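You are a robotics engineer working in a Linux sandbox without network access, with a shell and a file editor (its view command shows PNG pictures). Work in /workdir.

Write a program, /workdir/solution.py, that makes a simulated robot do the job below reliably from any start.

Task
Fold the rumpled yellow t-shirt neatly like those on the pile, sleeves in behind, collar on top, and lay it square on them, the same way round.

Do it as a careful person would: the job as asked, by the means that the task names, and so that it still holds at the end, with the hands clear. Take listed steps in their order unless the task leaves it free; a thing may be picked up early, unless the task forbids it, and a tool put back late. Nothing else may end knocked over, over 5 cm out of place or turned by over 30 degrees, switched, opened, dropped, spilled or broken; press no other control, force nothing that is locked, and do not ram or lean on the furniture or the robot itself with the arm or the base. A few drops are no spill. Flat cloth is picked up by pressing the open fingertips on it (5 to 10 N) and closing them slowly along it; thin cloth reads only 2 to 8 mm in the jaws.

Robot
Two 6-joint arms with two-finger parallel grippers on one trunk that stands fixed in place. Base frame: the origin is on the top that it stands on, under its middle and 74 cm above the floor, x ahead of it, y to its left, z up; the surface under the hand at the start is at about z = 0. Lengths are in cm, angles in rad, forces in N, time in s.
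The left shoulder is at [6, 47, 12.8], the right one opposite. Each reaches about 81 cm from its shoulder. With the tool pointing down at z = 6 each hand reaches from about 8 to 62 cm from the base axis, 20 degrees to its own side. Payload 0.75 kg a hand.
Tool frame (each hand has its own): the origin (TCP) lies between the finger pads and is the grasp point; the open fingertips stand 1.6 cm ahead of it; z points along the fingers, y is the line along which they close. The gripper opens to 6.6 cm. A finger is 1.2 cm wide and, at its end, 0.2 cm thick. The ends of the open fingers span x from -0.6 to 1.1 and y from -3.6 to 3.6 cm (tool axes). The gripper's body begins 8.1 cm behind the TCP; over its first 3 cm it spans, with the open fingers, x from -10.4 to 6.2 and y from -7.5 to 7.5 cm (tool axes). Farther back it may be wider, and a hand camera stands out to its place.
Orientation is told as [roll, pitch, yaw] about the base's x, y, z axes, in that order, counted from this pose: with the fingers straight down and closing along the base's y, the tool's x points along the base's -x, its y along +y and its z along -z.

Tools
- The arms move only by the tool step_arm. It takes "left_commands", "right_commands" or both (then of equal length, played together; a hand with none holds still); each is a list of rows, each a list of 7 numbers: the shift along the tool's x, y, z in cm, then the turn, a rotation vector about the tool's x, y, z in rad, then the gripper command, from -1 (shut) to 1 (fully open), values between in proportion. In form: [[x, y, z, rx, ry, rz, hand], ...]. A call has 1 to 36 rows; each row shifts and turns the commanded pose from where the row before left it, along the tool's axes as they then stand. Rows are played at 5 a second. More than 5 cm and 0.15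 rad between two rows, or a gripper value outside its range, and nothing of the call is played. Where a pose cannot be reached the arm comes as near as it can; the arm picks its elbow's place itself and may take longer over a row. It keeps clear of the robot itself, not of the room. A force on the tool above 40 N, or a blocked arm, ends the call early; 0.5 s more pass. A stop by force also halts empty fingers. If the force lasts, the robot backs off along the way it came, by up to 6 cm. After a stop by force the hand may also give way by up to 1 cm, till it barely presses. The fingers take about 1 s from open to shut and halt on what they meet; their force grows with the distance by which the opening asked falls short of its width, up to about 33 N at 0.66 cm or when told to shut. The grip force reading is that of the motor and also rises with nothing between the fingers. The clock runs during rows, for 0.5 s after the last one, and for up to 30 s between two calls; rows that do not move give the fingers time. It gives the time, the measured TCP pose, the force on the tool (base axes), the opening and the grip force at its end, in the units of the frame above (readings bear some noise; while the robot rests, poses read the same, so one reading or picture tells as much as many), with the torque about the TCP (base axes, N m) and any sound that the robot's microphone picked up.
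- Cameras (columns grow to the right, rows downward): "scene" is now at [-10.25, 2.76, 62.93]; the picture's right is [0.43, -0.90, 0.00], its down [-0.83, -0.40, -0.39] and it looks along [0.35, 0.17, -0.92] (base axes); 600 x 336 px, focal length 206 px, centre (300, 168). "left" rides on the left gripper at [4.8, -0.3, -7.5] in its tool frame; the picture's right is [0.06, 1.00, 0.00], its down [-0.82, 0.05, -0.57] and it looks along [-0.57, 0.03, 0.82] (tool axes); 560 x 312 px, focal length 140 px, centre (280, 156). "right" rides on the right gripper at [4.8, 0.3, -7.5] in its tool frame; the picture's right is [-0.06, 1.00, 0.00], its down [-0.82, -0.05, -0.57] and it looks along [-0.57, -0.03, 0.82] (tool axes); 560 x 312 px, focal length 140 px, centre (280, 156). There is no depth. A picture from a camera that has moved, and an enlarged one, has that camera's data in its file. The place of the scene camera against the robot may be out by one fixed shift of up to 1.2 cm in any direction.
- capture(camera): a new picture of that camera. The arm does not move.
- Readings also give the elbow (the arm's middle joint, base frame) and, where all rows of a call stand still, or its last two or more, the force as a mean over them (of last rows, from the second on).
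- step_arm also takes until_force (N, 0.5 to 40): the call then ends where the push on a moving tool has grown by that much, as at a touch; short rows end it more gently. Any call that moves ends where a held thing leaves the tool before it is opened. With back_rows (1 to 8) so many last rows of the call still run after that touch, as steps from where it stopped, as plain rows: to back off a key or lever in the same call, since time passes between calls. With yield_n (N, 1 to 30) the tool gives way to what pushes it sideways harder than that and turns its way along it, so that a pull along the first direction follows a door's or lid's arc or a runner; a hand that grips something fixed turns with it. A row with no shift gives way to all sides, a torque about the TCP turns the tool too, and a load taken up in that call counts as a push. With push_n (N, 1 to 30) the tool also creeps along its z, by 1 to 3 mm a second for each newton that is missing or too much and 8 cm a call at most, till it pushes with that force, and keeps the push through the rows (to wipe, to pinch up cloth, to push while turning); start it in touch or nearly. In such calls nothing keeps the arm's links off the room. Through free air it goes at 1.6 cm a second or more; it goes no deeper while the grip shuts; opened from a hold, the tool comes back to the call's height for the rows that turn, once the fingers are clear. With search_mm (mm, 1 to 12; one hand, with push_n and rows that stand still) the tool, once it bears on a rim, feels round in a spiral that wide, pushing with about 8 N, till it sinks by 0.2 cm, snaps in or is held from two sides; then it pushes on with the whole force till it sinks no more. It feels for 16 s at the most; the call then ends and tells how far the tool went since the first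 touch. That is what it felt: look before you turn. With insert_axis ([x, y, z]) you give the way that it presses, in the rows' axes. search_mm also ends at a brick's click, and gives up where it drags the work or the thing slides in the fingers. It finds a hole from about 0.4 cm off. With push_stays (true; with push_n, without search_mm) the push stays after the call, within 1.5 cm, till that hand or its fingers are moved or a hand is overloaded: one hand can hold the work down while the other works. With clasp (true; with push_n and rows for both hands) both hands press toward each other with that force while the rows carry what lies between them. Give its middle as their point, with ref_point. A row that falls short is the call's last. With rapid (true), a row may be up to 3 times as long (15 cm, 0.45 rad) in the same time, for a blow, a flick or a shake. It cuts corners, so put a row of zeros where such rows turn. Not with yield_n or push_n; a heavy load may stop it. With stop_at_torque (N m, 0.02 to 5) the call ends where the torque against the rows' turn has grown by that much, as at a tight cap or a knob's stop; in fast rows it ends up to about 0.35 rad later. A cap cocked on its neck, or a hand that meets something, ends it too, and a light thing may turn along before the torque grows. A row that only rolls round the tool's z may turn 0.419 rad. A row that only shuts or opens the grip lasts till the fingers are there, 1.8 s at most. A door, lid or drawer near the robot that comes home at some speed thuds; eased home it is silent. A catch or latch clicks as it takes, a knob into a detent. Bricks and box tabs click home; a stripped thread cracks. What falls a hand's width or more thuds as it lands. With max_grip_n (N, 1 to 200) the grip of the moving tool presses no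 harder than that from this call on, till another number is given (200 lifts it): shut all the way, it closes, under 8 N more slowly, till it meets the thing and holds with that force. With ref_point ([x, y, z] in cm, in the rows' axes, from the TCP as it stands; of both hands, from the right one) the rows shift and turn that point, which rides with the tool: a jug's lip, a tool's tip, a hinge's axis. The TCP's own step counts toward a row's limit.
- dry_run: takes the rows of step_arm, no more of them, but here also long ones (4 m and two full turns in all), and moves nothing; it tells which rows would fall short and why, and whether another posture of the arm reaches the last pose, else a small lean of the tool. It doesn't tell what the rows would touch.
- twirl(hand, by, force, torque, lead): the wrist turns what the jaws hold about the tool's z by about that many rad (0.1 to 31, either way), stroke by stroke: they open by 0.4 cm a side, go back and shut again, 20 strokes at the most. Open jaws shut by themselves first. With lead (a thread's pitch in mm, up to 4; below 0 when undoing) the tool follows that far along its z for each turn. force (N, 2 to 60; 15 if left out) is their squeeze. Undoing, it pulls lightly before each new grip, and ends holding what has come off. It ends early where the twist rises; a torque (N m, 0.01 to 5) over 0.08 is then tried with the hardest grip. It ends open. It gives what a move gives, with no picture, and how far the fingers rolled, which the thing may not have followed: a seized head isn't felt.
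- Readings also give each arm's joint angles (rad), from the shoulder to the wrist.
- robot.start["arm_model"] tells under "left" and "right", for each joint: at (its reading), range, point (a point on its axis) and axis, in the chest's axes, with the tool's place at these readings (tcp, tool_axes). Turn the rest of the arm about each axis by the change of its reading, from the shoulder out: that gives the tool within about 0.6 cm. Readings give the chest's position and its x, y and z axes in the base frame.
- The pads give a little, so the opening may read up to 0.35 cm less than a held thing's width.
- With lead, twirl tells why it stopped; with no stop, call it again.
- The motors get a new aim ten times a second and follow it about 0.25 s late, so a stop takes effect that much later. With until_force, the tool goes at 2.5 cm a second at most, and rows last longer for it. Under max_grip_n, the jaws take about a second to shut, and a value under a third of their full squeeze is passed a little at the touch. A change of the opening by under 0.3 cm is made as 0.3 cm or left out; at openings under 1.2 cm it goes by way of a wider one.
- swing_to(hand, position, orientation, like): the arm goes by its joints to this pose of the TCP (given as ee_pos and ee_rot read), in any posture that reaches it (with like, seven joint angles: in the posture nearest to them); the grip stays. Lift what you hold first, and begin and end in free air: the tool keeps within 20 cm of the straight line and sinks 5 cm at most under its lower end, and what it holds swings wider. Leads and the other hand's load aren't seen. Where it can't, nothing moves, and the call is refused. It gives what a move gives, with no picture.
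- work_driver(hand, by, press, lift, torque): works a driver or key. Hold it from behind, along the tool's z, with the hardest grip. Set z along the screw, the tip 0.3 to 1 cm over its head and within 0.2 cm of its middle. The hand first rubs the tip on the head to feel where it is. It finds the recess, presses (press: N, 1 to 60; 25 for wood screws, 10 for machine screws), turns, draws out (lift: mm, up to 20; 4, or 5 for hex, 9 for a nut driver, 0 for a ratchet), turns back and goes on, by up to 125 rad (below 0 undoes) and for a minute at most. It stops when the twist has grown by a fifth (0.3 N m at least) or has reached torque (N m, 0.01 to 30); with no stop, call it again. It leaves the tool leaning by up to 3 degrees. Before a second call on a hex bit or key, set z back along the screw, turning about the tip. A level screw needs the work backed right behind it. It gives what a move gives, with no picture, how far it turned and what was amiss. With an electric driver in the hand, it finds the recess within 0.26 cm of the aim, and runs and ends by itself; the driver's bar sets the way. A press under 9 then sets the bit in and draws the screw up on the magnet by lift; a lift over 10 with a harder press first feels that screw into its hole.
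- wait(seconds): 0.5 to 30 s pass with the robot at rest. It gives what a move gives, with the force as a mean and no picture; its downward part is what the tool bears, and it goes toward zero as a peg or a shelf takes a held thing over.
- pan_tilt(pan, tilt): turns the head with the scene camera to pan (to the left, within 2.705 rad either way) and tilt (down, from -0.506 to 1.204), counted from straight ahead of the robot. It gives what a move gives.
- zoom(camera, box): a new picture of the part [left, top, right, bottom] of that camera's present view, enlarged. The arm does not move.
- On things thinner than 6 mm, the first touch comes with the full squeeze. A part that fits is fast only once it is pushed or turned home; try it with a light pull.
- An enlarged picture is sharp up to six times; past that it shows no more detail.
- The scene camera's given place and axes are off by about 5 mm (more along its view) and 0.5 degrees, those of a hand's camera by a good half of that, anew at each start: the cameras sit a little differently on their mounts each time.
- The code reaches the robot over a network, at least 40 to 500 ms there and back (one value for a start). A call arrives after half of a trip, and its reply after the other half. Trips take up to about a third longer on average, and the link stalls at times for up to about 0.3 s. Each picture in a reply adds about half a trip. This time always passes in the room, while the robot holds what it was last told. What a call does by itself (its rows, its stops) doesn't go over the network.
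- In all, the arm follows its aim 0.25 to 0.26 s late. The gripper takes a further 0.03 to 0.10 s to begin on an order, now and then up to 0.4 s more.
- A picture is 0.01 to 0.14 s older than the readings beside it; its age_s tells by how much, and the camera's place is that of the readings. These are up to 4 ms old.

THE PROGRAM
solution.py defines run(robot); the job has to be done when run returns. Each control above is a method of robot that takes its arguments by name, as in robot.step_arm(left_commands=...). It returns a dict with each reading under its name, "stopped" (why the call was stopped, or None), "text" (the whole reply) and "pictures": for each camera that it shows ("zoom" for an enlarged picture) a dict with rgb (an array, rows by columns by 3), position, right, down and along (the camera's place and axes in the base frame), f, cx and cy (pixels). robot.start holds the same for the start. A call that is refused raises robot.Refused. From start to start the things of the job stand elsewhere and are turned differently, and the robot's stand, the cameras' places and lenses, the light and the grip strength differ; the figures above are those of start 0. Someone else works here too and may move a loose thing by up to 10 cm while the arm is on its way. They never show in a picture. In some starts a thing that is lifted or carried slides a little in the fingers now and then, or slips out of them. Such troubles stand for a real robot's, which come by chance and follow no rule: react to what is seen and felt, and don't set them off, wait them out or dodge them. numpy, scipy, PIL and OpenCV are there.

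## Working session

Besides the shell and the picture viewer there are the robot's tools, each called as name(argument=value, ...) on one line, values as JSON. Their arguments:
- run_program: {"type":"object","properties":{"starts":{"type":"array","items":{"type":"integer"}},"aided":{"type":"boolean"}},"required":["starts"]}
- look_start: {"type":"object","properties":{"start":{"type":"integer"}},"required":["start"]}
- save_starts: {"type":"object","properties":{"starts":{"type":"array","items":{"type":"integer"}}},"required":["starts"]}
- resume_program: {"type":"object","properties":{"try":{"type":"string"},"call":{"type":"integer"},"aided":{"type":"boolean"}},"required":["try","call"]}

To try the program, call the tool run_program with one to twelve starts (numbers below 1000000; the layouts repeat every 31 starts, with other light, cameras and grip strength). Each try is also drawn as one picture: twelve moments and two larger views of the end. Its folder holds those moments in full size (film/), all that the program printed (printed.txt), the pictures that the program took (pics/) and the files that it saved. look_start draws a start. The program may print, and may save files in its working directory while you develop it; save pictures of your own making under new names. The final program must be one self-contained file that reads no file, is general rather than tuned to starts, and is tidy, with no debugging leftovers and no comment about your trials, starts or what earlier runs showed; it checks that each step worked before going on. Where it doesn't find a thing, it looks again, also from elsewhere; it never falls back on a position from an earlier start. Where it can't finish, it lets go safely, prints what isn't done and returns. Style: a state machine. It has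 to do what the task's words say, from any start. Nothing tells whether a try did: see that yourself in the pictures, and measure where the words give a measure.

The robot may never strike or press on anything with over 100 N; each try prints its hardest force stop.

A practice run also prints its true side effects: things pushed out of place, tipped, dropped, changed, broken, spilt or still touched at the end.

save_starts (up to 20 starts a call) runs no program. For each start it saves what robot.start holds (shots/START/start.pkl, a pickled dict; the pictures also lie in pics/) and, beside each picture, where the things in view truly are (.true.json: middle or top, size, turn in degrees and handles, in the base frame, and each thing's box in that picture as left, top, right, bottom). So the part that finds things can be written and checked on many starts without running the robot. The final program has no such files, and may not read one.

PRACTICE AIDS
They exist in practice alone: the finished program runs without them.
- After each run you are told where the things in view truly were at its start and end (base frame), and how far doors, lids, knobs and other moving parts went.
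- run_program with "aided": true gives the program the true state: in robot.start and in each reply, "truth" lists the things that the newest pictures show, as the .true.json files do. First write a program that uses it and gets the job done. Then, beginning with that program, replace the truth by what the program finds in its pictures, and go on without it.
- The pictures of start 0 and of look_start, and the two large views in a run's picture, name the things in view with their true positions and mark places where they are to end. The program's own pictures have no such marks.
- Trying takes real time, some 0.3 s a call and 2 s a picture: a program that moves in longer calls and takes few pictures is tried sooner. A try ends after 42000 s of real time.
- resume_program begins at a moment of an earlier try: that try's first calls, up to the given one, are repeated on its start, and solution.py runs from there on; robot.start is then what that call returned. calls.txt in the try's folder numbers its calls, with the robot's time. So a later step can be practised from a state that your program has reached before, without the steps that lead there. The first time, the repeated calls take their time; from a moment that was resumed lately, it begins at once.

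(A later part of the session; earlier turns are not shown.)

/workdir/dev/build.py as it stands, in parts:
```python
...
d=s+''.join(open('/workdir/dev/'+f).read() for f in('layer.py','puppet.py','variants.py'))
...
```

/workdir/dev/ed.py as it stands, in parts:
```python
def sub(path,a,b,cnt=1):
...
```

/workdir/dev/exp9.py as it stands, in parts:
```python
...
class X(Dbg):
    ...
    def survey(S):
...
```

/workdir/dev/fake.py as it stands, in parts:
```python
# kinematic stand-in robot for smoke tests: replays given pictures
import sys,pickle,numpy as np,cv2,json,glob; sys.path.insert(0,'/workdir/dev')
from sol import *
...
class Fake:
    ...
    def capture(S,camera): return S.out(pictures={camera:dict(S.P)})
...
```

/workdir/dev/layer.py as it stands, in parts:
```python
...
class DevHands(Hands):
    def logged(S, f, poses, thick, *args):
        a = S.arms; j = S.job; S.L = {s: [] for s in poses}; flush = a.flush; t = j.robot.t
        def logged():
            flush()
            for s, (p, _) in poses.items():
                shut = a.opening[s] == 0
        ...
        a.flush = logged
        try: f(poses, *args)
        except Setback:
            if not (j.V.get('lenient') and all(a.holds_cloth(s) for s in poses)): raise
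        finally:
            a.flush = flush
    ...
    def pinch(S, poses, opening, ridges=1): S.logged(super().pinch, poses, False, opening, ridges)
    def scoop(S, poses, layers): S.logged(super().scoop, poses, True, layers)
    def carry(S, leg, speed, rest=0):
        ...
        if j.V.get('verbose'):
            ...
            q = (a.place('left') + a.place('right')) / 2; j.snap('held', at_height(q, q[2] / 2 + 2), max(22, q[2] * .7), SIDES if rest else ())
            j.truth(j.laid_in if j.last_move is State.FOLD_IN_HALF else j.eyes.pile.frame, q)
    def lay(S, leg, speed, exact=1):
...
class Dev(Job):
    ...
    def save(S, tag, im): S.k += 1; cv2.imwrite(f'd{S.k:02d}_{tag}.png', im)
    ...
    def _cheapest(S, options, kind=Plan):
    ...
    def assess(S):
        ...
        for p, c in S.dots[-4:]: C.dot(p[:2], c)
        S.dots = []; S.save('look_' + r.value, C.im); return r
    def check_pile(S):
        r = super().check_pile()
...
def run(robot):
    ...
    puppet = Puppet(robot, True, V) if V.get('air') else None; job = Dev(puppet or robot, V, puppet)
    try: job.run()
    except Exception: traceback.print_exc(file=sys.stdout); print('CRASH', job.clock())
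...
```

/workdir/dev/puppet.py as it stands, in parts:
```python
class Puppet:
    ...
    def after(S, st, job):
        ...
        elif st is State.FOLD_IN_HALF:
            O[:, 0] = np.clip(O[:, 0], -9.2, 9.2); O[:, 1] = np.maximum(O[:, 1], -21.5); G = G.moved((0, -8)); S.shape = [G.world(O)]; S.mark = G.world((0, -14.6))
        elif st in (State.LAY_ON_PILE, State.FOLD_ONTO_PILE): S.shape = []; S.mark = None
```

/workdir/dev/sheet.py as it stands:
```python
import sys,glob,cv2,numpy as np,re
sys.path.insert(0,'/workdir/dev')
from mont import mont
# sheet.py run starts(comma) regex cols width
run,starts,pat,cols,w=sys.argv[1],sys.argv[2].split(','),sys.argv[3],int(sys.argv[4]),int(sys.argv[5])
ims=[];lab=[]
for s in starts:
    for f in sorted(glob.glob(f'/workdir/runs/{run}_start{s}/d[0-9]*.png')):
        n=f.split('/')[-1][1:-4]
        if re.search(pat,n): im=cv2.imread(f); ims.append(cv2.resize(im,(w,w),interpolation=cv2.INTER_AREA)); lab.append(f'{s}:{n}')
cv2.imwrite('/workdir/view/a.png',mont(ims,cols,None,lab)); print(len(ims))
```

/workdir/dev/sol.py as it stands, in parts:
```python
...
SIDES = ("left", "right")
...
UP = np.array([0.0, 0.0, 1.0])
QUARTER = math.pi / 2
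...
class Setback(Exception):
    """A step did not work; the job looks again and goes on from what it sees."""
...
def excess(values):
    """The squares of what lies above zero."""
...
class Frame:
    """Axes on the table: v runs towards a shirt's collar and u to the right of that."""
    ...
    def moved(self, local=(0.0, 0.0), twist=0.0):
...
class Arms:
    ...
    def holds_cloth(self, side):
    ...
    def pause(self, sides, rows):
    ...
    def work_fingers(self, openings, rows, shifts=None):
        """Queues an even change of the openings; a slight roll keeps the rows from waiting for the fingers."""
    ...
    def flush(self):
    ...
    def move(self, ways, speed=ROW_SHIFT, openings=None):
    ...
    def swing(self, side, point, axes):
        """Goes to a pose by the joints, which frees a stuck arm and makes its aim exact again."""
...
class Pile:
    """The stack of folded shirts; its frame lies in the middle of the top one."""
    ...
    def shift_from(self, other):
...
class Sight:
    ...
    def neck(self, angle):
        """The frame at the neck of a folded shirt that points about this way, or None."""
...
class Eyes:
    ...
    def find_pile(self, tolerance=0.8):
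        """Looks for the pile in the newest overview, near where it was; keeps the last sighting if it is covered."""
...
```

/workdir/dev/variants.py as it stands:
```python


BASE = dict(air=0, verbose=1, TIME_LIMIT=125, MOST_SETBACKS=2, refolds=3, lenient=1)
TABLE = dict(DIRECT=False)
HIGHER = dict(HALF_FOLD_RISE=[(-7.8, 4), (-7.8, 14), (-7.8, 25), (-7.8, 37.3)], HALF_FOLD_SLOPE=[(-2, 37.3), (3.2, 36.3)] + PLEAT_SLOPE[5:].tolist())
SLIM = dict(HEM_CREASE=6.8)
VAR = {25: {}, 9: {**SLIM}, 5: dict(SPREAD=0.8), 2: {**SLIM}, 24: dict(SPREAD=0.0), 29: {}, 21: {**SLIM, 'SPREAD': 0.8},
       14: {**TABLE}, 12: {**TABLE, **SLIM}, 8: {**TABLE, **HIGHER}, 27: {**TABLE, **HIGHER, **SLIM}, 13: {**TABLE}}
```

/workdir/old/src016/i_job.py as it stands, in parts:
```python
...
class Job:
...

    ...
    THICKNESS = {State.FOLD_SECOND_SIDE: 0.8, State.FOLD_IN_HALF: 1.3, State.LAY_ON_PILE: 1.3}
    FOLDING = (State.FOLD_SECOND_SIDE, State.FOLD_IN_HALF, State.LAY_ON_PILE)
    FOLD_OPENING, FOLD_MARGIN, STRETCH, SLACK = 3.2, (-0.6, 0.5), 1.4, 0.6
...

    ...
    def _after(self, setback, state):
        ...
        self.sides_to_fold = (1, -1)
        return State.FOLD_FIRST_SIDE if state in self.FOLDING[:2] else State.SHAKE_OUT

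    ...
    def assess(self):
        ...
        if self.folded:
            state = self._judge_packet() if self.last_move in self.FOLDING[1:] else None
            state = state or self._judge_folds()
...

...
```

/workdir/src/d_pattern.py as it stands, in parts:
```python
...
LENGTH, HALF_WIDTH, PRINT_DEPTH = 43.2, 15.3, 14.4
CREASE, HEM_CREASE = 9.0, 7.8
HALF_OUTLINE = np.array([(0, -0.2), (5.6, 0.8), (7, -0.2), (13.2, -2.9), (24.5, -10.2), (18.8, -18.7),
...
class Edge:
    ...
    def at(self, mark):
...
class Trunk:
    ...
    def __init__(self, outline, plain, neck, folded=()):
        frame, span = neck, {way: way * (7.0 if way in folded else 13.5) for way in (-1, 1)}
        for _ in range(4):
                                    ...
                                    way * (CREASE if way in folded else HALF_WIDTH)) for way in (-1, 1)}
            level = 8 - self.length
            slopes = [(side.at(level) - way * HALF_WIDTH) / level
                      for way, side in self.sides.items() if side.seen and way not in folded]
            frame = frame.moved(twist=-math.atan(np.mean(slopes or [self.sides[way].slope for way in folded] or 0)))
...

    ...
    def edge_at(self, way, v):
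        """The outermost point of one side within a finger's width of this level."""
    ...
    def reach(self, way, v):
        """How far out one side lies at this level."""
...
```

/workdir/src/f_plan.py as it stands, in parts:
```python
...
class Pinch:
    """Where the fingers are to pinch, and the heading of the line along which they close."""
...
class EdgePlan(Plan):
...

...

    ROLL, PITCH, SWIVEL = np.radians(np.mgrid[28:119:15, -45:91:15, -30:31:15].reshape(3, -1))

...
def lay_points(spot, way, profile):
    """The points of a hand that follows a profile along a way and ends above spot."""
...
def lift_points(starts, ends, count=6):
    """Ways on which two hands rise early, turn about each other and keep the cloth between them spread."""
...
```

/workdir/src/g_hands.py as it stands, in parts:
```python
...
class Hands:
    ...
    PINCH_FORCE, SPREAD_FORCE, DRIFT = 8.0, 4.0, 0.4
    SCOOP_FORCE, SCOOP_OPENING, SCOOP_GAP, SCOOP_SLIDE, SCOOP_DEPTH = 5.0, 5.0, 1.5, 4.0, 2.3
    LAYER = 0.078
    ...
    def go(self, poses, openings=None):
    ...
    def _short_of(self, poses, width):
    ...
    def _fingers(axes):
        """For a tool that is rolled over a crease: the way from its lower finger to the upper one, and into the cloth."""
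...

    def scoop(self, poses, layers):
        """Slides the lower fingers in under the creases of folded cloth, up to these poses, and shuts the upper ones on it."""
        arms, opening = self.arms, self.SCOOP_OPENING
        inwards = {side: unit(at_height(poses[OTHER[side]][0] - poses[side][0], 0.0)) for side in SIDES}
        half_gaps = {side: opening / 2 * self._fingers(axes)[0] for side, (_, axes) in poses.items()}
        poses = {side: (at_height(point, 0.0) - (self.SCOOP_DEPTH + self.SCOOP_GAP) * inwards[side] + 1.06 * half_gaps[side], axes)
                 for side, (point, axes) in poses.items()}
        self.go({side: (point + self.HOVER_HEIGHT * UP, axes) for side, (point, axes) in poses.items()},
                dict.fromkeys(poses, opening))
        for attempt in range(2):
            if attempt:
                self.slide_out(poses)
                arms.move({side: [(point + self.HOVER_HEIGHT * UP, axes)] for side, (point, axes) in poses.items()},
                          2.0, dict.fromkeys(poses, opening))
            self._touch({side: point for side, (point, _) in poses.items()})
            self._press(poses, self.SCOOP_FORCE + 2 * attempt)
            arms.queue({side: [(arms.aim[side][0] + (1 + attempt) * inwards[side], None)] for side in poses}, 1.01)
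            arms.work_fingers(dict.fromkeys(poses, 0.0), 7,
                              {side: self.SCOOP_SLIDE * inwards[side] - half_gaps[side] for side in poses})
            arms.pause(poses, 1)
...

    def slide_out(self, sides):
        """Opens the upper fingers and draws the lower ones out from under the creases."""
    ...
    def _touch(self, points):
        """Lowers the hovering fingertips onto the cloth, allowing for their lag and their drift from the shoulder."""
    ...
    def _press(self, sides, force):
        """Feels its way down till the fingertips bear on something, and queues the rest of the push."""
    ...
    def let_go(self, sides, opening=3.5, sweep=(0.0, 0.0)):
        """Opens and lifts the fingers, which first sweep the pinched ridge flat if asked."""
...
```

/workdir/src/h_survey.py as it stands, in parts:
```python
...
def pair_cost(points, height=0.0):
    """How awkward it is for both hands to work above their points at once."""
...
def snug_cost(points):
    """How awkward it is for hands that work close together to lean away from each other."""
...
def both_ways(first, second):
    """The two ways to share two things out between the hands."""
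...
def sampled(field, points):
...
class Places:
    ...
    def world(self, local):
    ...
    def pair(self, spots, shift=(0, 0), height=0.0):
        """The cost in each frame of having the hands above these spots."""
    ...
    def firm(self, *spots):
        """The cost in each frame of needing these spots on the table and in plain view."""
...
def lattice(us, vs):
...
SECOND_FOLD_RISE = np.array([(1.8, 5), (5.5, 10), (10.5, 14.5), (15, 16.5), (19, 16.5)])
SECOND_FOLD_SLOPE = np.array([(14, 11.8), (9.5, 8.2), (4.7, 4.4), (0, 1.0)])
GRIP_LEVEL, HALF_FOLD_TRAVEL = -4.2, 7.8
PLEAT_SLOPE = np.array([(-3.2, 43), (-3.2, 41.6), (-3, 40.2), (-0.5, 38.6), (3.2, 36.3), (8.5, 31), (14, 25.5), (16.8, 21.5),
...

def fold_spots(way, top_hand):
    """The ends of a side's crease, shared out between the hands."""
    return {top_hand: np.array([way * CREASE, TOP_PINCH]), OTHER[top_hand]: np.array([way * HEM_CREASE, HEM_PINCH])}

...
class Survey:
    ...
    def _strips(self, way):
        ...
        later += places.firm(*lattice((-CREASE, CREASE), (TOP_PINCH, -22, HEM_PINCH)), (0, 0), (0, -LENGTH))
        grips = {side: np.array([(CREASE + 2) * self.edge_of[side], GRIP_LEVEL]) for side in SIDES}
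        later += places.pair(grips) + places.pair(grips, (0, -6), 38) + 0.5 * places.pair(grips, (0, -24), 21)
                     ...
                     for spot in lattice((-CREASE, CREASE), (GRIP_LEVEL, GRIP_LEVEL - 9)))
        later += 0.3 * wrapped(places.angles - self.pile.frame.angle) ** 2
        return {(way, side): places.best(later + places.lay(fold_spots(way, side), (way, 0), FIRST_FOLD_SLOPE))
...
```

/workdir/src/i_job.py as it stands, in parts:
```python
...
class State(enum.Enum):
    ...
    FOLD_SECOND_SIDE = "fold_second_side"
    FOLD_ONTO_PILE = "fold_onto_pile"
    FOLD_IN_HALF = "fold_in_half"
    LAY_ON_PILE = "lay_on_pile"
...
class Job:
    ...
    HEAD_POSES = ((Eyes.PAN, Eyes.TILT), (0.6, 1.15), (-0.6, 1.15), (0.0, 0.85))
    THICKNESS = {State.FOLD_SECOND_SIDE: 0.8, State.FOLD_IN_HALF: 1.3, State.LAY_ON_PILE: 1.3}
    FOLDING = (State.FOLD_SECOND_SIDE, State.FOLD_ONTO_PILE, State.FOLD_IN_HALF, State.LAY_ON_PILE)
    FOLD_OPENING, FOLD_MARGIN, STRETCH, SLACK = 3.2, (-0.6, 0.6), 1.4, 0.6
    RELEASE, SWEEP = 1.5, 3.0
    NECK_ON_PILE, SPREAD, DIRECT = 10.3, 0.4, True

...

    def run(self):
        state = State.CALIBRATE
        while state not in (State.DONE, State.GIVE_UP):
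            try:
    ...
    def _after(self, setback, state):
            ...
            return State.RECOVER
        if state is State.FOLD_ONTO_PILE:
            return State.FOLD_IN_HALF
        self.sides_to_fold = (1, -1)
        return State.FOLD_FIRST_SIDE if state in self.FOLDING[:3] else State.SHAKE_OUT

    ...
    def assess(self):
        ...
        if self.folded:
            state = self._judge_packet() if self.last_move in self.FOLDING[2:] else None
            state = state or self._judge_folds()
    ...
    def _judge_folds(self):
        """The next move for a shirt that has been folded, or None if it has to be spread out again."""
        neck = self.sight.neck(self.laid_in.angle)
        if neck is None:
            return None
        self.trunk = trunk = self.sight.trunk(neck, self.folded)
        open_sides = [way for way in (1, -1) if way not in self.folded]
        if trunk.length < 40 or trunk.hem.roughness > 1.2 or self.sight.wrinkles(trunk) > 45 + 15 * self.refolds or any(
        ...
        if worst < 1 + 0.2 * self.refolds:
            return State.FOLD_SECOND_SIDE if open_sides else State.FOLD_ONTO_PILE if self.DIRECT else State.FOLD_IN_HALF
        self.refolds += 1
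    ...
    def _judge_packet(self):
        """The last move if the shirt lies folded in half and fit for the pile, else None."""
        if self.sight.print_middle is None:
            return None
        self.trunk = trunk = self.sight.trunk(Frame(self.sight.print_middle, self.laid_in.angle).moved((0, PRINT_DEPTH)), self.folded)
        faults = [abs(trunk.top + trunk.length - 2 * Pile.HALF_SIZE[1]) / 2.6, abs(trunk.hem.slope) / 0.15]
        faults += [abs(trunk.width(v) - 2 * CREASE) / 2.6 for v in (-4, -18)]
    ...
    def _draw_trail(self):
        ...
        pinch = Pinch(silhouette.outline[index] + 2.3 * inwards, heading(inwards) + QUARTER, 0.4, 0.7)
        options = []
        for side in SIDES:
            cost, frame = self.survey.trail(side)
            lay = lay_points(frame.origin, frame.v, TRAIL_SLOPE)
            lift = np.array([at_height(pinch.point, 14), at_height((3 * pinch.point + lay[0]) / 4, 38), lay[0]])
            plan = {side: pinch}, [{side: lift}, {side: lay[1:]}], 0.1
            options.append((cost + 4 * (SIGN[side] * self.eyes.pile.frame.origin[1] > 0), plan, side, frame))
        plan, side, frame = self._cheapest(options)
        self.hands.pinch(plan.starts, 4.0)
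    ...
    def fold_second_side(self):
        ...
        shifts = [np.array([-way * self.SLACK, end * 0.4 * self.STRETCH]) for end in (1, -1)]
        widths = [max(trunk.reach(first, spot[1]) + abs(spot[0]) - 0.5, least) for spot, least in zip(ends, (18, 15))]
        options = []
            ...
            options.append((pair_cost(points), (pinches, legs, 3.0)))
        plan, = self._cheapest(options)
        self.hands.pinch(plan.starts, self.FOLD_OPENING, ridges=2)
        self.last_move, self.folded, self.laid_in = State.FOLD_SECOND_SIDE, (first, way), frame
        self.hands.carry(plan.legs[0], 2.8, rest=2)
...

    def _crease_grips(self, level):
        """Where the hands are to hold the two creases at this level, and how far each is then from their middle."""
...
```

```bash
cd /workdir; for s in 25 9 5 14 12 27 13 24 29 8; do echo "== $s"; grep -A1 'look area.*folded (.*,.*) len' runs/017_start$s/log.txt | head -5 | grep -v '^--' | sed 's/corners.*//' | cut -c1-190; grep -m1 -A1 FOLD_FIRST runs/017_start$s/log.txt | tail -1 | cut -c1-200; done; python dev/sheet.py 017 24,29,8,21,2 'look' 9 210
```

```text
== 25
[68] 124s/1840 look area 1109 print 64 | folded (1,) len 43.4 top 1.1 hem(r 0.16 s -0.03) side-1(16.4..15.1 r 0.08 b 0.2) side1(8.8..8.1 r 0.21 b 0.3) print [ -0.3 -13.5] wr 0
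       truth  neck (0.7 -0.6 0.2) own (-14.5 -42.2 1.5) (0.1 -42.0 0.1) (-5.7 -8.4 0.4) (-23.1 -9.4 0.1) top 1.9 open 0.73 
[81] 148s/2138 look area 746 print 64 | folded (1, -1) len 42.8 top 1.4 hem(r 0.12 s 0.00) side-1(8.4..9.2 r 0.46 b 1.3) side1(8.0..8.8 r 0.08 b 0.1) print [  0.7 -12.9] wr 1
       truth  neck (0.4 -0.3 0.2) own (-5.3 -42.3 0.2) (0.9 -41.9 0.2) (-7.8 -7.8 0.1) (4.1 -7.4 1.1) top 2.5 open 0.5 
   plan [7.4, 25.2, 14.8, 93.3] 2.1 [1, ([30.0, 8.0], 30)] {'l': [(10, 25), (30, 12), (30, 12)], 'r': [(10, 5), (30, 84), (30, 24)]} 0.2s
== 9
[66] 112s/1703 look area 1104 print 67 | folded (1,) len 42.9 top 1.3 hem(r 0.26 s 0.05) side-1(17.2..15.0 r 0.04 b 0.1) side1(9.0..7.4 r 0.20 b 0.5) print [  0.5 -13.4] wr 0
       truth  neck (-1.0 -0.6 0.7) own (-12.9 -42.4 0.4) (-2.6 -40.8 0.2) (-4.7 -6.9 0.1) (-23.8 -9.8 0.5) top 2.0 open 0.72 
[79] 135s/1984 look area 734 print 62 | folded (1, -1) len 42.3 top 1.9 hem(r 0.30 s 0.07) side-1(9.7..8.4 r 0.21 b 0.5) side1(8.4..7.1 r 0.17 b 0.3) print [  0.4 -12.4] wr 0
       truth  neck (-1.3 -0.0 0.2) own (-5.1 -41.9 0.2) (-3.3 -39.6 0.2) (-5.7 -6.1 0.1) (3.1 -7.8 0.9) top 2.9 open 0.5 
   plan [4.8, 19.9, 14.1, 96.0] 1.9 [1, ([30.0, 6.0], 30)] {'l': [(8, 25), (30, 12), (30, 24)], 'r': [(8, 5), (30, 84), (30, 12)]} 0.2s
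== 5
[64] 120s/1802 look area 1075 print 65 | folded (1,) len 42.7 top 1.2 hem(r 0.11 s 0.01) side-1(16.1..15.2 r 0.05 b 0.1) side1(8.0..7.8 r 0.09 b 0.2) print [  0.5 -14.4] wr 0
       truth  neck (-0.5 -0.7 0.2) own (-13.9 -42.3 0.7) (-0.0 -42.9 0.3) (-8.4 -8.8 0.1) (-23.5 -10.4 1.0) top 1.8 open 0.71 
[77] 145s/2094 look area 704 print 61 | folded (1, -1) len 42.2 top 1.2 hem(r 0.18 s -0.00) side-1(9.3..9.6 r 0.28 b 0.7) side1(6.6..6.9 r 0.27 b 0.7) print [  0.1 -13.3] wr 7
       truth  neck (-0.2 -0.1 0.7) own (-4.4 -41.6 0.2) (-0.7 -42.3 0.6) (-9.7 -8.5 0.1) (3.2 -7.6 0.5) top 3.6 open 0.48 
   plan [8.0, 24.9, 15.0, 77.8] 3.0 [1, ([30.0, 8.0], 30)] {'l': [(0, 25), (30, 12), (30, 12)], 'r': [(0, 5), (30, 84), (30, 24)]} 0.2s
== 14
[63] 108s/1565 look area 1131 print 61 | folded (1,) len 42.3 top 2.4 hem(r 0.12 s 0.02) side-1(18.3..14.7 r 0.09 b 0.1) side1(7.9..10.2 r 0.09 b 0.2) print [  0.2 -11.9] wr 0
       truth  neck (-2.0 -0.4 0.2) own (-12.9 -41.9 0.6) (2.0 -40.7 0.1) (-7.1 -8.3 0.6) (-24.2 -8.9 0.9) top 2.8 open 0.74 
[76] 130s/1867 look area 669 print 66 | folded (1, -1) len 40.4 top 2.0 hem(r 0.18 s 0.06) side-1(9.9..10.3 r 0.20 b 0.5) side1(6.0..6.3 r 0.21 b 0.1) print [ -0.9 -11. ] wr 3
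       truth  neck (-1.0 0.0 0.3) own (-5.2 -40.7 0.2) (-0.8 -40.3 0.5) (-9.6 -7.5 0.1) (1.8 -7.2 0.8) top 4.0 open 0.46 
   plan [4.5, 15.3, 14.7, 91.2] 1.9 [1, ([32.0, 6.0], 30)] {'l': [(5, 25), (30, 12), (30, 24)], 'r': [(5, 5), (30, 84), (30, 12)]} 0.3s
== 12
[65] 118s/1902 look area 1052 print 60 | folded (1,) len 42.7 top 1.3 hem(r 0.08 s -0.02) side-1(15.8..15.2 r 0.04 b 0.1) side1(7.7..6.9 r 0.17 b 0.4) print [  0.  -14.6] wr 0
       truth  neck (-0.1 -0.7 0.2) own (-14.8 -42.0 1.3) (-2.6 -42.6 0.1) (-8.6 -8.2 0.1) (-23.7 -9.6 0.9) top 2.1 open 0.69 
[78] 142s/2180 look area 652 print 58 collar 0.34 hems [] | folded (1, -1) len 42.3 top 1.0 hem(r 25.68 s -0.04) side-1(7.9..6.6 r 0.06 b 0.1) side1(7.8..6.7 r 0.09 b 0.2) print [  1.4 -13.6
       truth  neck (0.5 -0.5 0.2) own (0.2 -41.4 0.6) (-2.9 -42.0 0.1) (-8.8 -7.7 0.1) (3.4 -6.9 0.8) top 2.8 open 0.44 
   plan [5.5, 19.3, 13.8, 58.7] 2.1 [1, ([30.0, 6.0], 30)] {'l': [(0, 35), (30, 12), (30, 24)], 'r': [(0, 5), (30, 84), (30, 0)]} 0.2s
== 27
[63] 126s/1709 look area 1040 print 60 | folded (1,) len 42.9 top 1.6 hem(r 0.08 s -0.01) side-1(15.7..15.2 r 0.05 b 0.1) side1(7.5..7.5 r 0.15 b 0.3) print [  1.  -14.5] wr 0
       truth  neck (-0.3 -1.1 0.2) own (-13.5 -42.1 0.5) (-0.2 -42.8 0.5) (-8.7 -10.6 0.1) (-23.1 -10.9 1.2) top 2.5 open 0.69 
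[76] 151s/2026 look area 633 print 41 collar 0.40 hems [19.6, 43.5] | folded (1, -1) len 30.9 top -0.3 hem(r 6.08 s 3.08) side-1(13.4..11.6 r 0.81 b 2.2) side1(3.6..1.9 r 0.63 b 0.2) print [
       truth  neck (-1.8 -2.1 1.6) own (-8.1 -42.2 0.5) (-7.8 -43.0 0.6) (-14.1 -10.1 0.1) (-1.7 -7.8 0.7) top 3.1 open 0.45 
   plan [11.0, 20.8, 13.7, 58.7] 3.4 [1, ([30.0, 8.0], 30)] {'l': [(0, 35), (30, 12), (30, 12)], 'r': [(0, 5), (30, 96), (30, 24)]} 0.5s
== 13
[64] 125s/1765 look area 1090 print 62 | folded (1,) len 42.6 top 2.0 hem(r 0.12 s -0.00) side-1(15.3..15.3 r 0.07 b 0.1) side1(8.3..8.3 r 0.21 b 0.6) print [  0.7 -12.9] wr 0
       truth  neck (1.4 -0.6 0.2) own (-14.0 -41.4 0.9) (-0.1 -42.0 0.1) (-6.7 -10.1 0.1) (-23.6 -8.0 0.6) top 2.5 open 0.72 
[77] 150s/2086 look area 692 print 59 collar 0.38 hems [] | folded (1, -1) len 42.0 top 1.3 hem(r 1.94 s -0.03) side-1(9.7..10.2 r 0.33 b 1.0) side1(6.1..6.5 r 0.18 b 0.4) print [  0.2 -12.3
       truth  neck (0.5 -0.5 1.3) own (-6.0 -41.1 0.2) (-2.1 -42.4 0.2) (-9.3 -10.6 0.1) (2.0 -6.8 1.2) top 4.0 open 0.47 
   plan [3.5, 6.3, 6.0, 55.9] 1.9 [1, ([32.0, 2.0], 30)] {'l': [(1, 30), (30, 12), (30, 24)], 'r': [(1, 5), (30, 72), (30, 0)]} 0.2s
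== 24
[69] 127s/2024 look area 1114 print 62 collar 0.14 hems [7.8, 12.0] | folded (-1,) len 41.3 top 1.7 hem(r 1.01 s 0.01) side-1(9.9..15.1 r 0.08 b 0.1) side1(6.5..16.0 r 0.84 b 0.8) print [ -2
       truth  neck (0.3 -0.4 0.2) own (-6.3 -40.3 0.2) (8.9 -40.7 0.2) (22.0 -14.0 0.7) (0.8 -9.7 0.3) top 3.6 open 0.72 
   plan [18.9, 18.6, 16.4, 5.6] 4.9 [-1, ([34.0, 2.0], -30)] {'r': [(7, 40), (-1, 24), (-1, 48)], 'l': [(-23, 0), (-31, 60), (-31, 0)]} 0.2s
== 29
[63] 119s/1796 look area 1059 print 60 collar 0.36 hems [8.0, 21.6] | folded (-1,) len 41.9 top 1.7 hem(r 0.16 s 0.08) side-1(9.1..8.5 r 0.31 b 1.1) side1(9.9..16.4 r 0.26 b 0.3) print [ -0.
       truth  neck (-1.8 -0.8 0.2) own (-5.3 -41.6 0.2) (13.9 -40.7 0.2) (22.8 -9.8 0.6) (-0.9 -12.7 0.1) top 3.1 open 0.69 
   plan [28.6, 16.0, 44.7, 3.1] 3.8 [-1, ([33.0, 2.0], -38)] {'r': [(-17, 35), (-8, 24), (-8, 36)], 'l': [(-47, 0), (-38, 60), (-38, 0)]} 0.2s
== 8
[67] 113s/1783 look area 1134 print 60 collar 0.20 hems [5.1, 24.4] | folded (-1,) len 41.6 top 1.5 hem(r 0.77 s 0.04) side-1(8.3..15.9 r 0.12 b 0.2) side1(6.1..16.4 r 0.13 b 0.1) print [ -3
       truth  neck (0.3 -0.5 0.2) own (-8.7 -41.2 0.2) (9.4 -40.7 0.2) (21.5 -15.3 1.6) (4.3 -9.9 0.1) top 4.1 open 0.74 
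   plan [47.6, 22.4, 14.4, 6.3] 3.2 [-1, ([29.0, 15.0], -53)] {'r': [(-8, 0), (127, 12), (127, 36)], 'l': [(172, 15), (-53, 24), (-53, 0)]} 0.2s
23
```

View /workdir/view/a.png

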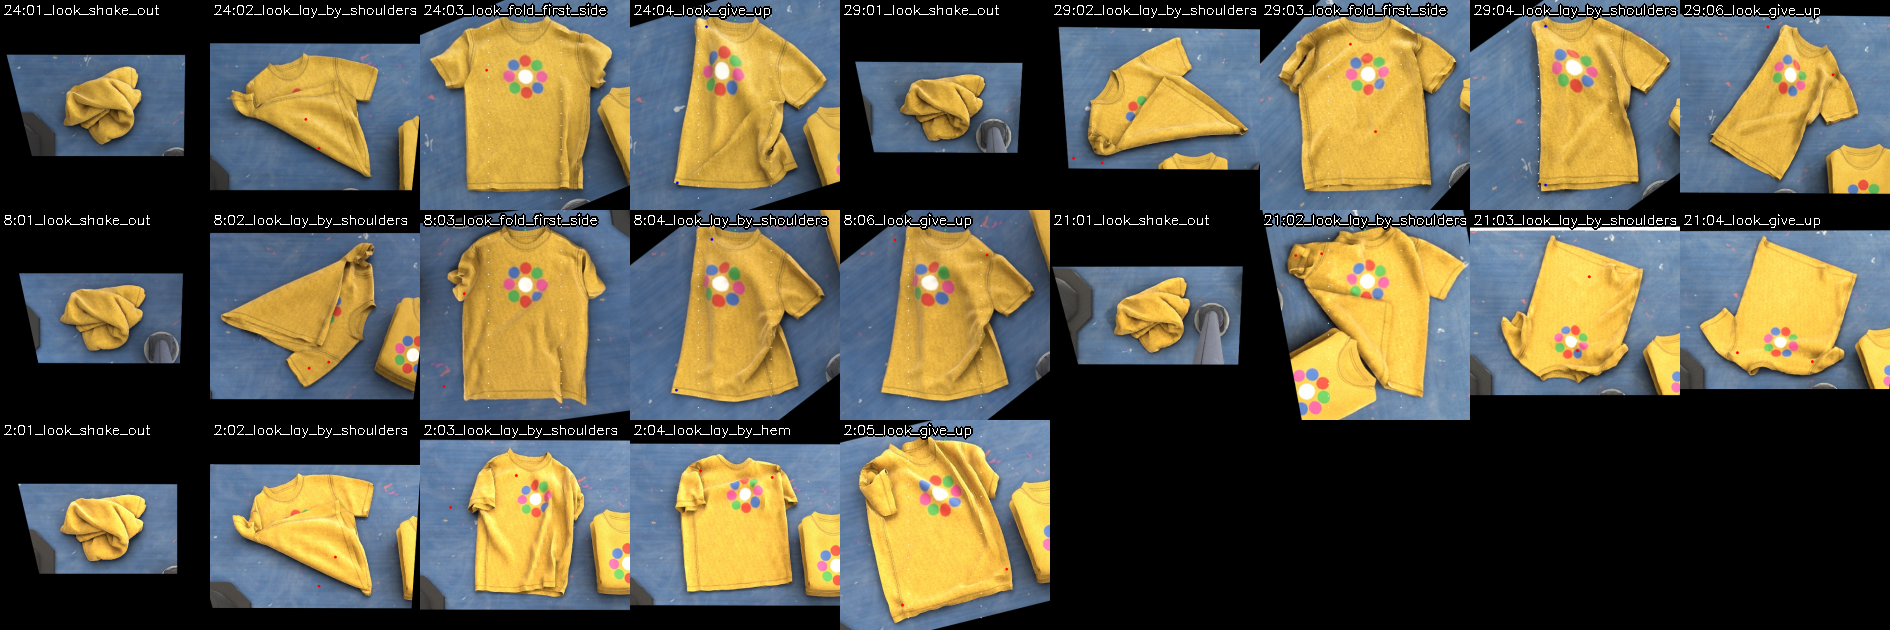

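```bash
cd /workdir; cat > /tmp/e1.py <<'E'
import sys; sys.path.insert(0,'/workdir/dev')
from ed import *
sub('src/d_pattern.py','CREASE, HEM_CREASE = 9.0, 7.8','CREASE, HEM_CREASE = 9.4, 8.7')
sub('src/d_pattern.py','''        frame, span = neck, {way: way * (7.0 if way in folded else 13.5) for way in (-1, 1)}''',
 '''        frame, span = neck, {way: way * (3.0 if way in folded else 13.5) for way in (-1, 1)}''')
sub('src/d_pattern.py','''            level = 8 - self.length
''','''            level = 8 - self.length
            span.update({way: self.sides[way].at(level - 6) - 2 * way for way in folded})
''')
sub('src/f_plan.py','np.mgrid[28:119:15, -45:91:15, -30:31:15]','np.mgrid[14:105:15, -45:91:15, -30:31:15]')
sub('src/g_hands.py','SCOOP_FORCE, SCOOP_OPENING, SCOOP_GAP, SCOOP_SLIDE, SCOOP_DEPTH = 5.0, 5.0, 1.5, 4.0, 2.3','SCOOP_FORCE, SCOOP_OPENING, SCOOP_DEPTH = 6.0, 5.0, 3.4')
between('src/g_hands.py','    def scoop(self','    def slide_out','''    def scoop(self, poses, layers):
        """Pins folded cloth with the inner fingers at these poses, while the outer ones sweep its edges up against them."""
        arms, opening = self.arms, self.SCOOP_OPENING
        half_gaps = {side: opening / 2 * self._fingers(axes)[0] for side, (_, axes) in poses.items()}
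        sweeps = {side: half_gap * (1, 1, -1) for side, half_gap in half_gaps.items()}
        poses = {side: (point - sweeps[side], axes) for side, (point, axes) in poses.items()}
        hover = {side: (point + (self.HOVER_HEIGHT + 1) * UP, axes) for side, (point, axes) in poses.items()}
        self.go(hover, dict.fromkeys(poses, opening))
        arms.move({side: [(point - UP, axes)] for side, (point, axes) in hover.items()})
        self._touch({side: point for side, (point, _) in poses.items()})
        self._press(poses, self.SCOOP_FORCE)
        arms.work_fingers(dict.fromkeys(poses, 0.0), 7, sweeps)
        arms.pause(poses, 1)
        arms.flush()
        if self._short_of(poses, (layers - 2) * self.LAYER):
            self.slide_out(poses)
            raise Setback("the fingers did not get round all the layers")

''')
between('src/h_survey.py','GRIP_LEVEL, HALF_FOLD_TRAVEL','\n\ndef fold_spots','''HALF_LEVEL, GRIP_LEVEL, HALF_FOLD_TRAVEL = -20.6, -6.0, 23.0
HALF_FOLD_RISE = np.array([(25, 4), (29, 8.5), (35, 12.5)])
HALF_FOLD_SLOPE = np.array([(24, 13), (15, 13), (9.5, 12.5), (5.5, 9), (2.5, 5.3), (0, 1.5)])
PACKET_SLOPE = np.array([(19, 19.5), (19, 15.5), (14.5, 13.3), (9.5, 10.3), (4.5, 6.5), (1.2, 3.9), (0, 2.2)])
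''')
between('src/h_survey.py','        grips = {side: np.array([(CREASE + 2)','        later += 0.3 * wrapped','''        middle = {side: np.array([(CREASE - 2) * self.edge_of[side], HALF_LEVEL]) for side in SIDES}
        later += places.pair(middle) + places.pair(middle, (0, HALF_FOLD_RISE[-1, 0] - HALF_FOLD_TRAVEL), HALF_FOLD_RISE[-1, 1])
        later += places.pair(middle, (0, -HALF_FOLD_TRAVEL))
        later += snug_cost({side: places.world(spot + (0, -8)) for side, spot in middle.items()})
        later += 0.5 * places.firm(*lattice((-CREASE, 0, CREASE), [HALF_LEVEL - HALF_FOLD_TRAVEL - 1]))
        later += sum(0.15 * excess(11 - sampled(self.floor.things, places.world(spot)))
                     for spot in lattice((-CREASE, CREASE), [GRIP_LEVEL - HALF_FOLD_TRAVEL]))
''')
J='src/i_job.py'
sub(J,'    FOLD_ONTO_PILE = "fold_onto_pile"\n','')
sub(J,'State.FOLD_IN_HALF: 1.3, State.LAY_ON_PILE: 1.3}','State.FOLD_IN_HALF: 1.8, State.LAY_ON_PILE: 1.8}')
sub(J,'(State.FOLD_SECOND_SIDE, State.FOLD_ONTO_PILE, State.FOLD_IN_HALF','(State.FOLD_SECOND_SIDE, State.FOLD_IN_HALF')
sub(J,'    NECK_ON_PILE, SPREAD, DIRECT = 10.3, 0.4, True','    HALF_OPENING, HALF_INSET, SPREAD = 3.6, 2.0, 0.4')
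sub(J,'''        if state is State.FOLD_ONTO_PILE:
            return State.FOLD_IN_HALF
''','')
sub(J,'self.FOLDING[:3]','self.FOLDING[:2]'); sub(J,'self.FOLDING[2:]','self.FOLDING[1:]')
sub(J,'State.FOLD_ONTO_PILE if self.DIRECT else State.FOLD_IN_HALF','State.FOLD_IN_HALF')
sub(J,'''        if self.sight.print_middle is None:
            return None
        self.trunk = trunk = self.sight.trunk(Frame(self.sight.print_middle, self.laid_in.angle).moved((0, PRINT_DEPTH)), self.folded)
''','''        neck = self.sight.neck(self.laid_in.angle)
        if neck is None:
            return None
        self.trunk = trunk = self.sight.trunk(neck, self.folded)
''')
between(J,'        widths = [max(trunk.reach(first','        plan, = self._cheapest(options)\n        self.hands.pinch(plan.starts, self.FOLD_OPENING, ridges=2)\n        self.last_move, self.folded, self.laid_in = State.FOLD_SECOND','''        options = []
        for spots, shift in zip(both_ways(*ends), both_ways(*shifts)):
            points = {side: frame.world(spot) for side, spot in spots.items()}
            pinches = {side: Pinch(point, frame.angle + QUARTER, strictness=8) for side, point in points.items()}
            legs = [{side: lay_points(frame.world(spots[side] + shift[side]), way * frame.u, profile) for side in SIDES}
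                    for profile in (SECOND_FOLD_RISE, SECOND_FOLD_SLOPE)]
            options.append((pair_cost(points), (pinches, legs, 3.0)))
''')
between(J,'    def _crease_grips','    def check_pile','''    def _inside_creases(self, level, inset):
        """Spots so far inside the two creases at this level, shared out between the hands as the pile needs it."""
        return {side: self.trunk.edge_at(way, level) - (way * inset, 0) for side, way in self.survey.edge_of.items()}

    def _abreast(self, frame, half_span, profile):
        """The ways on which the hands, to either side of a frame's middle line, follow a profile to its origin."""
        return {side: lay_points(frame.world((way * half_span, 0)), frame.v, profile) for side, way in self.survey.edge_of.items()}

    def fold_in_half(self):
        """Lifts the strip's middle and draws it over the hem, so that the hem's half rolls under the collar's."""
        frame, spots = self.trunk.frame, self._inside_creases(HALF_LEVEL, self.HALF_INSET)
        ends = {side: frame.world(spot + (0.3 * np.sign(spot[0]), -HALF_FOLD_TRAVEL)) for side, spot in spots.items()}
        legs = [{side: lay_points(ends[side], -frame.v, profile) for side in SIDES} for profile in (HALF_FOLD_RISE, HALF_FOLD_SLOPE)]
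        pinches = {side: Pinch(frame.world(spot), frame.angle, 0.5, 12) for side, spot in spots.items()}
        plan, = self._cheapest([(0, (pinches, legs, 4.0))])
        self.hands.pinch(plan.starts, self.HALF_OPENING, ridges=1.8)
        self.last_move, self.laid_in = State.FOLD_IN_HALF, frame
        self.hands.carry(plan.legs[0], 2.5)
        self.hands.lay(plan.legs[1], 2.8, exact=2)
        self.hands.let_go(SIDES, self.RELEASE + 0.7, -self.SWEEP * frame.v)
        return State.ASSESS

    def lay_on_pile(self):
        """Lifts the folded shirt by its shoulders and the layers under them and lays it on the pile."""
        trunk, spots = self.trunk, self._inside_creases(GRIP_LEVEL, self.hands.SCOOP_DEPTH)
        grips = {side: Pinch(trunk.frame.world(spot), trunk.frame.angle + QUARTER) for side, spot in spots.items()}
        between = trunk.frame.moved(sum(spots.values()) / 2)
        half_span = abs(spots["left"][0] - spots["right"][0]) / 2 + self.SPREAD
        level = (trunk.length - trunk.top) / 2 + 0.3 + GRIP_LEVEL
        height = PACKET_SLOPE[0, 1] + 0.6 * Pile.HEIGHT

        def legs_from(points):
            lay = self._abreast(self.eyes.pile.frame.moved((0, level)), half_span, PACKET_SLOPE + (0, Pile.HEIGHT))
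            return [lift_points(points, {side: way[0] for side, way in lay.items()}, 4), {side: way[1:] for side, way in lay.items()}]

        options = []
        for drift in (0.25, 0.5):
            heights = np.linspace(4, height, 3)
            rise = self._abreast(between, half_span, np.stack([drift * heights ** 2 / height, heights], -1))
            options.append((0, (grips, [rise, *legs_from({side: way[-1] for side, way in rise.items()})], self.survey.edge_of)))
        plan, = self._cheapest(options, EdgePlan)
        self.hands.scoop(plan.starts, 8)
        self.last_move, self.laid_in = State.LAY_ON_PILE, trunk.frame
        self.hands.carry(plan.legs[0], 3.0, rest=2)
        planned_for = self.eyes.pile
        self.eyes.capture()
        self.eyes.find_pile(0.35)
        if self.eyes.pile.shift_from(planned_for) > 2.0:
            legs = legs_from({side: self.arms.aim[side][0] for side in SIDES})
            plan, = self._cheapest([(0, (dict(self.arms.aim), legs, self.survey.edge_of))], EdgePlan)
        else:
            self.eyes.pile = planned_for
        self.hands.carry(plan.legs[-2], 2.6, rest=3)
        self.hands.lay(plan.legs[-1], 2.6, exact=len(PACKET_SLOPE) - 2)
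        self.hands.slide_out(SIDES)
        return State.CHECK_PILE

''')
sub(J,'''    def run(self):
        state = State.CALIBRATE
''','''    def run(self, state=State.CALIBRATE):
''')
L='dev/layer.py'
sub(L,"S.dots = []; S.save('look_' + r.value, C.im); return r","S.dots = []; S.save('look_' + r.value, C.im); S.dump(folded); return r")
sub(L,"    def check_pile(S):","""    def dump(S, folded):
        F = S.laid_in; d = dict(correction=S.eyes.correction.tolist(), last_move=S.last_move and S.last_move.name, folded=list(folded), laid_in=F and [*F.origin.tolist(), F.angle], lays=S.lays, shakes=S.shakes)
        with open('states.txt', 'a') as fh: fh.write('%d %r\\n' % (S.robot.n, d))
    def load(S, d):
        S.eyes.correction = np.array(d['correction']); S.eyes.calibrated = True; S.last_move = d['last_move'] and State[d['last_move']]; S.folded = tuple(d['folded']); S.lays = d.get('lays', 0); S.shakes = d.get('shakes', 0)
        S.laid_in = d['laid_in'] and Frame(d['laid_in'][:2], d['laid_in'][2])
        for s in SIDES: S.arms.swing(s, *S.arms.aim[s])
        if 'pile' in d: S.eyes.pile = Pile(Frame(d['pile'][:2], d['pile'][2]))
        return State[d.get('state', 'ASSESS')]
    def check_pile(S):""")
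sub(L,"    try: job.run()","    try: job.run(job.load(V['resume']) if V.get('resume') else State.CALIBRATE)")
sub(L,"        except Setback:\n            if not (j.V.get('lenient') and all(a.holds_cloth(s) for s in poses)): raise\n","")
sub(L,"    def scoop(S, poses, layers): S.logged(super().scoop, poses, True, layers)","    def scoop(S, poses, layers): S.logged(super().scoop, poses, True, S.job.V.get('layers', layers))")
sub('dev/puppet.py',"(State.LAY_ON_PILE, State.FOLD_ONTO_PILE)","(State.LAY_ON_PILE,)")
sub('dev/puppet.py',"G = G.moved((0, -8))","G = G.moved((0, -HALF_FOLD_TRAVEL))")
open('/workdir/dev/variants.py','w').write('''

BASE = dict(air=0, verbose=1, TIME_LIMIT=125, MOST_SETBACKS=1, refolds=3, lenient=1, layers=5)
VAR = {25: dict(resume=dict(correction=[0.0795, 0.4793, 0.5153, -0.0002, -0.0028, -0.0043], last_move='FOLD_SECOND_SIDE', folded=[1, -1], laid_in=[48, 15, 0.45]))}
''')
E
python /tmp/e1.py && python dev/build.py dev && python dev/fake.py 25,19 "dict(TIME_LIMIT=400,verbose=2)" | cut -c1-220 | grep -v 'press\|laid'
```

```text
===== 25
[0] 0s/0 CALIBRATE
   pile [ 23.8 -22. ] 23 strips {'1l': (4.7, [33.0, 12.0], 38), '1r': (55.7, [21.0, 10.0], -68), '-1l': (7.4, [31.0, 17.0], 38), '-1r': (14.2, [35.0, 9.0], -45)}
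[4] 1s/1 look area 352 print 0 collar 0.33 hems [51.1]
[4] 1s/1 SHAKE_OUT
   plan [7.1, 14.8] 0.3 ['left', ([34.0, 17.0], 38)] {'l': [(-56, 10), (-56, 72), (-56, 12)]} 0.1s
   plan [6.8, 18.3] 0.4 [([37.0, 6.0], 158)] {'l': [(-56, 12), (-26, 48), (-26, 12)], 'r': [(33, 5), (63, 24), (63, 12)]} 0.3s
[34] 48s/4 look area 1072 print 62 collar 0.14 hems [15.9, 18.6] | folded () len 33.3 top 2.0 hem(r 7.86 s -0.28) side-1(26.5..0.3 r 0.06 b 0.1) side1(32.5..-3.4 r 1.50 b 1.7) print [ -3.  -11.9] wr 0
[34] 48s/4 LAY_BY_SHOULDERS
   plan [101.9, 6.6] 0.8 [([31.0, 12.0], 7)] {'r': [(82, 30), (74, 48), (74, 36)], 'l': [(-49, 15), (-58, 24), (-58, 12)]} 0.3s
[52] 79s/4 look area 1470 print 62 collar 0.15 hems [0.1, 17.1] | folded () len 43.4 top 0.7 hem(r 0.04 s 0.00) side-1(15.5..15.4 r 0.02 b 0.0) side1(15.5..15.4 r 0.04 b 0.1) print [  0.  -14.8] wr 0
[52] 79s/5 FOLD_FIRST_SIDE
   plan [4.9, 57.3, 9.9, 100.6] 1.8 [1, ([33.0, 12.0], 38)] {'l': [(8, 25), (38, 12), (38, 12)], 'r': [(8, 5), (38, 84), (38, 24)]} 0.3s
[69] 108s/5 look area 1104 print 62 | folded (1,) len 43.5 top 0.7 hem(r 0.04 s 0.00) side-1(15.4..15.3 r 0.03 b 0.1) side1(9.0..8.0 r 0.04 b 0.1) print [  0.1 -14.8] wr 0
[69] 108s/5 FOLD_SECOND_SIDE
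   plan [0.0, 148.1] 0.6 [] {'l': [(37, 5), (37, 24), (37, 12)], 'r': [(37, 5), (37, 0), (37, 0)]} 0.2s
[85] 134s/6 look area 729 print 62 | folded (1, -1) len 43.3 top 0.7 hem(r 0.03 s 0.00) side-1(8.9..7.8 r 0.03 b 0.1) side1(8.9..7.8 r 0.04 b 0.1) print [  0.  -14.7] wr 0
[85] 134s/6 FOLD_IN_HALF
   plan [0.0] 5.8 [] {'l': [(-53, 30), (-53, 36), (-53, 36)], 'r': [(-63, 30), (-63, 60), (-63, 12)]} 0.2s
[101] 159s/7 look area 387 print 59 | folded (1, -1) len 21.2 top 0.6 hem(r 0.02 s 0.00) side-1(9.1..9.1 r 0.02 b 0.0) side1(9.0..9.0 r 0.03 b 0.1) print [ -0.  -14.4] wr 0
[101] 159s/7 LAY_ON_PILE
   plan [0.0, 0.0] 25.0 [] {'l': [(0.4, 0.4, -0.8), (0.7, 0.2, -0.7), (0.9, 0.0, -0.5), (0.7, 0.2, -0.7)], 'r': [(0.4, 0.4, -0.8), (0.9, 0.1, -0.5), (0.9, -0.1, -0.5), (0.7, 0.2, -0.7)]} 0.5s
   find_pile err 0.24 shift 0.0
[120] 191s/7 CHECK_PILE
[121] 195s/7 DONE
The shirt lies folded on the pile.
===== 19
[0] 0s/0 CALIBRATE
   pile [  6.3 -21.8] -7 strips {'1l': (3.6, [35.0, 7.0], 45), '1r': (4.6, [30.0, -6.0], -60), '-1l': (4.4, [30.0, 10.0], 60), '-1r': (1.9, [35.0, -1.0], -45)}
[4] 1s/1 look area 370 print 0 collar 0.27 hems [53.0]
[4] 1s/1 SHAKE_OUT
   plan [5.8, 8.7] 0.3 ['left', ([34.0, 17.0], 38)] {'l': [(-65, 20), (-65, 72), (-55, 12)]} 0.1s
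   plan [5.5, 16.5] 0.7 [([43.0, -11.0], -165)] {'l': [(-55, 12), (-18, 48), (-28, 12)], 'r': [(23, 5), (50, 48), (50, 12)]} 0.3s
[34] 49s/3 look area 1067 print 62 collar 0.14 hems [16.1, 19.4] | folded () len 34.6 top 1.9 hem(r 7.06 s 0.36) side-1(26.6..0.1 r 0.07 b 0.2) side1(31.8..-2.7 r 1.38 b 2.5) print [ -2.9 -11.8] wr 0
[34] 49s/3 LAY_BY_SHOULDERS
   plan [18.2, 5.0] 1.1 [([31.0, 10.0], 0)] {'r': [(110, 25), (56, 48), (56, 24)], 'l': [(-12, 15), (-65, 24), (-65, 12)]} 0.3s
[51] 78s/4 look area 1472 print 62 collar 0.13 hems [0.1, 17.0] | folded () len 43.5 top 0.7 hem(r 0.07 s 0.00) side-1(15.3..15.3 r 0.04 b 0.2) side1(15.3..15.3 r 0.00 b 0.0) print [ -0.  -14.8] wr 0
[51] 78s/4 FOLD_FIRST_SIDE
   plan [4.1, 5.3, 6.0, 53.0] 1.6 [1, ([35.0, 7.0], 45)] {'l': [(0, 35), (45, 12), (45, 12)], 'r': [(0, 10), (45, 60), (45, 0)]} 0.6s
[68] 107s/5 look area 1105 print 62 | folded (1,) len 43.5 top 0.6 hem(r 0.03 s 0.00) side-1(15.4..15.3 r 0.03 b 0.0) side1(9.0..8.0 r 0.05 b 0.1) print [  0.  -14.8] wr 0
[68] 107s/5 FOLD_SECOND_SIDE
   plan [0.0, 86.9] 0.7 [] {'l': [(45, 0), (45, 24), (45, 0)], 'r': [(45, 0), (45, 0), (45, 0)]} 0.2s
[84] 132s/6 look area 730 print 61 | folded (1, -1) len 43.2 top 0.6 hem(r 0.00 s 0.00) side-1(8.9..7.8 r 0.04 b 0.1) side1(8.9..7.8 r 0.04 b 0.1) print [  0.  -14.7] wr 0
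[84] 132s/6 FOLD_IN_HALF
   plan [0.0] 3.8 [] {'l': [(-45, 35), (-45, 36), (-45, 36)], 'r': [(125, 45), (125, 60), (125, 36)]} 0.2s
[100] 159s/7 look area 387 print 59 | folded (1, -1) len 21.2 top 0.6 hem(r 0.00 s 0.00) side-1(9.2..9.2 r 0.04 b 0.0) side1(9.0..9.0 r 0.03 b 0.0) print [ -0.1 -14.4] wr 0
[100] 159s/7 LAY_ON_PILE
   plan [0.0, 0.0] 32.5 [] {'l': [(0.4, 0.4, -0.8), (0.7, 0.0, -0.7), (0.6, -0.3, -0.7), (0.7, -0.0, -0.7)], 'r': [(0.4, 0.4, -0.8), (0.7, 0.5, -0.5), (0.7, 0.5, -0.5), (0.4, 0.5, -0.8)]} 0.5s
   find_pile err 0.19 shift 0.0
[119] 191s/7 CHECK_PILE
[120] 195s/7 DONE
The shirt lies folded on the pile.
```

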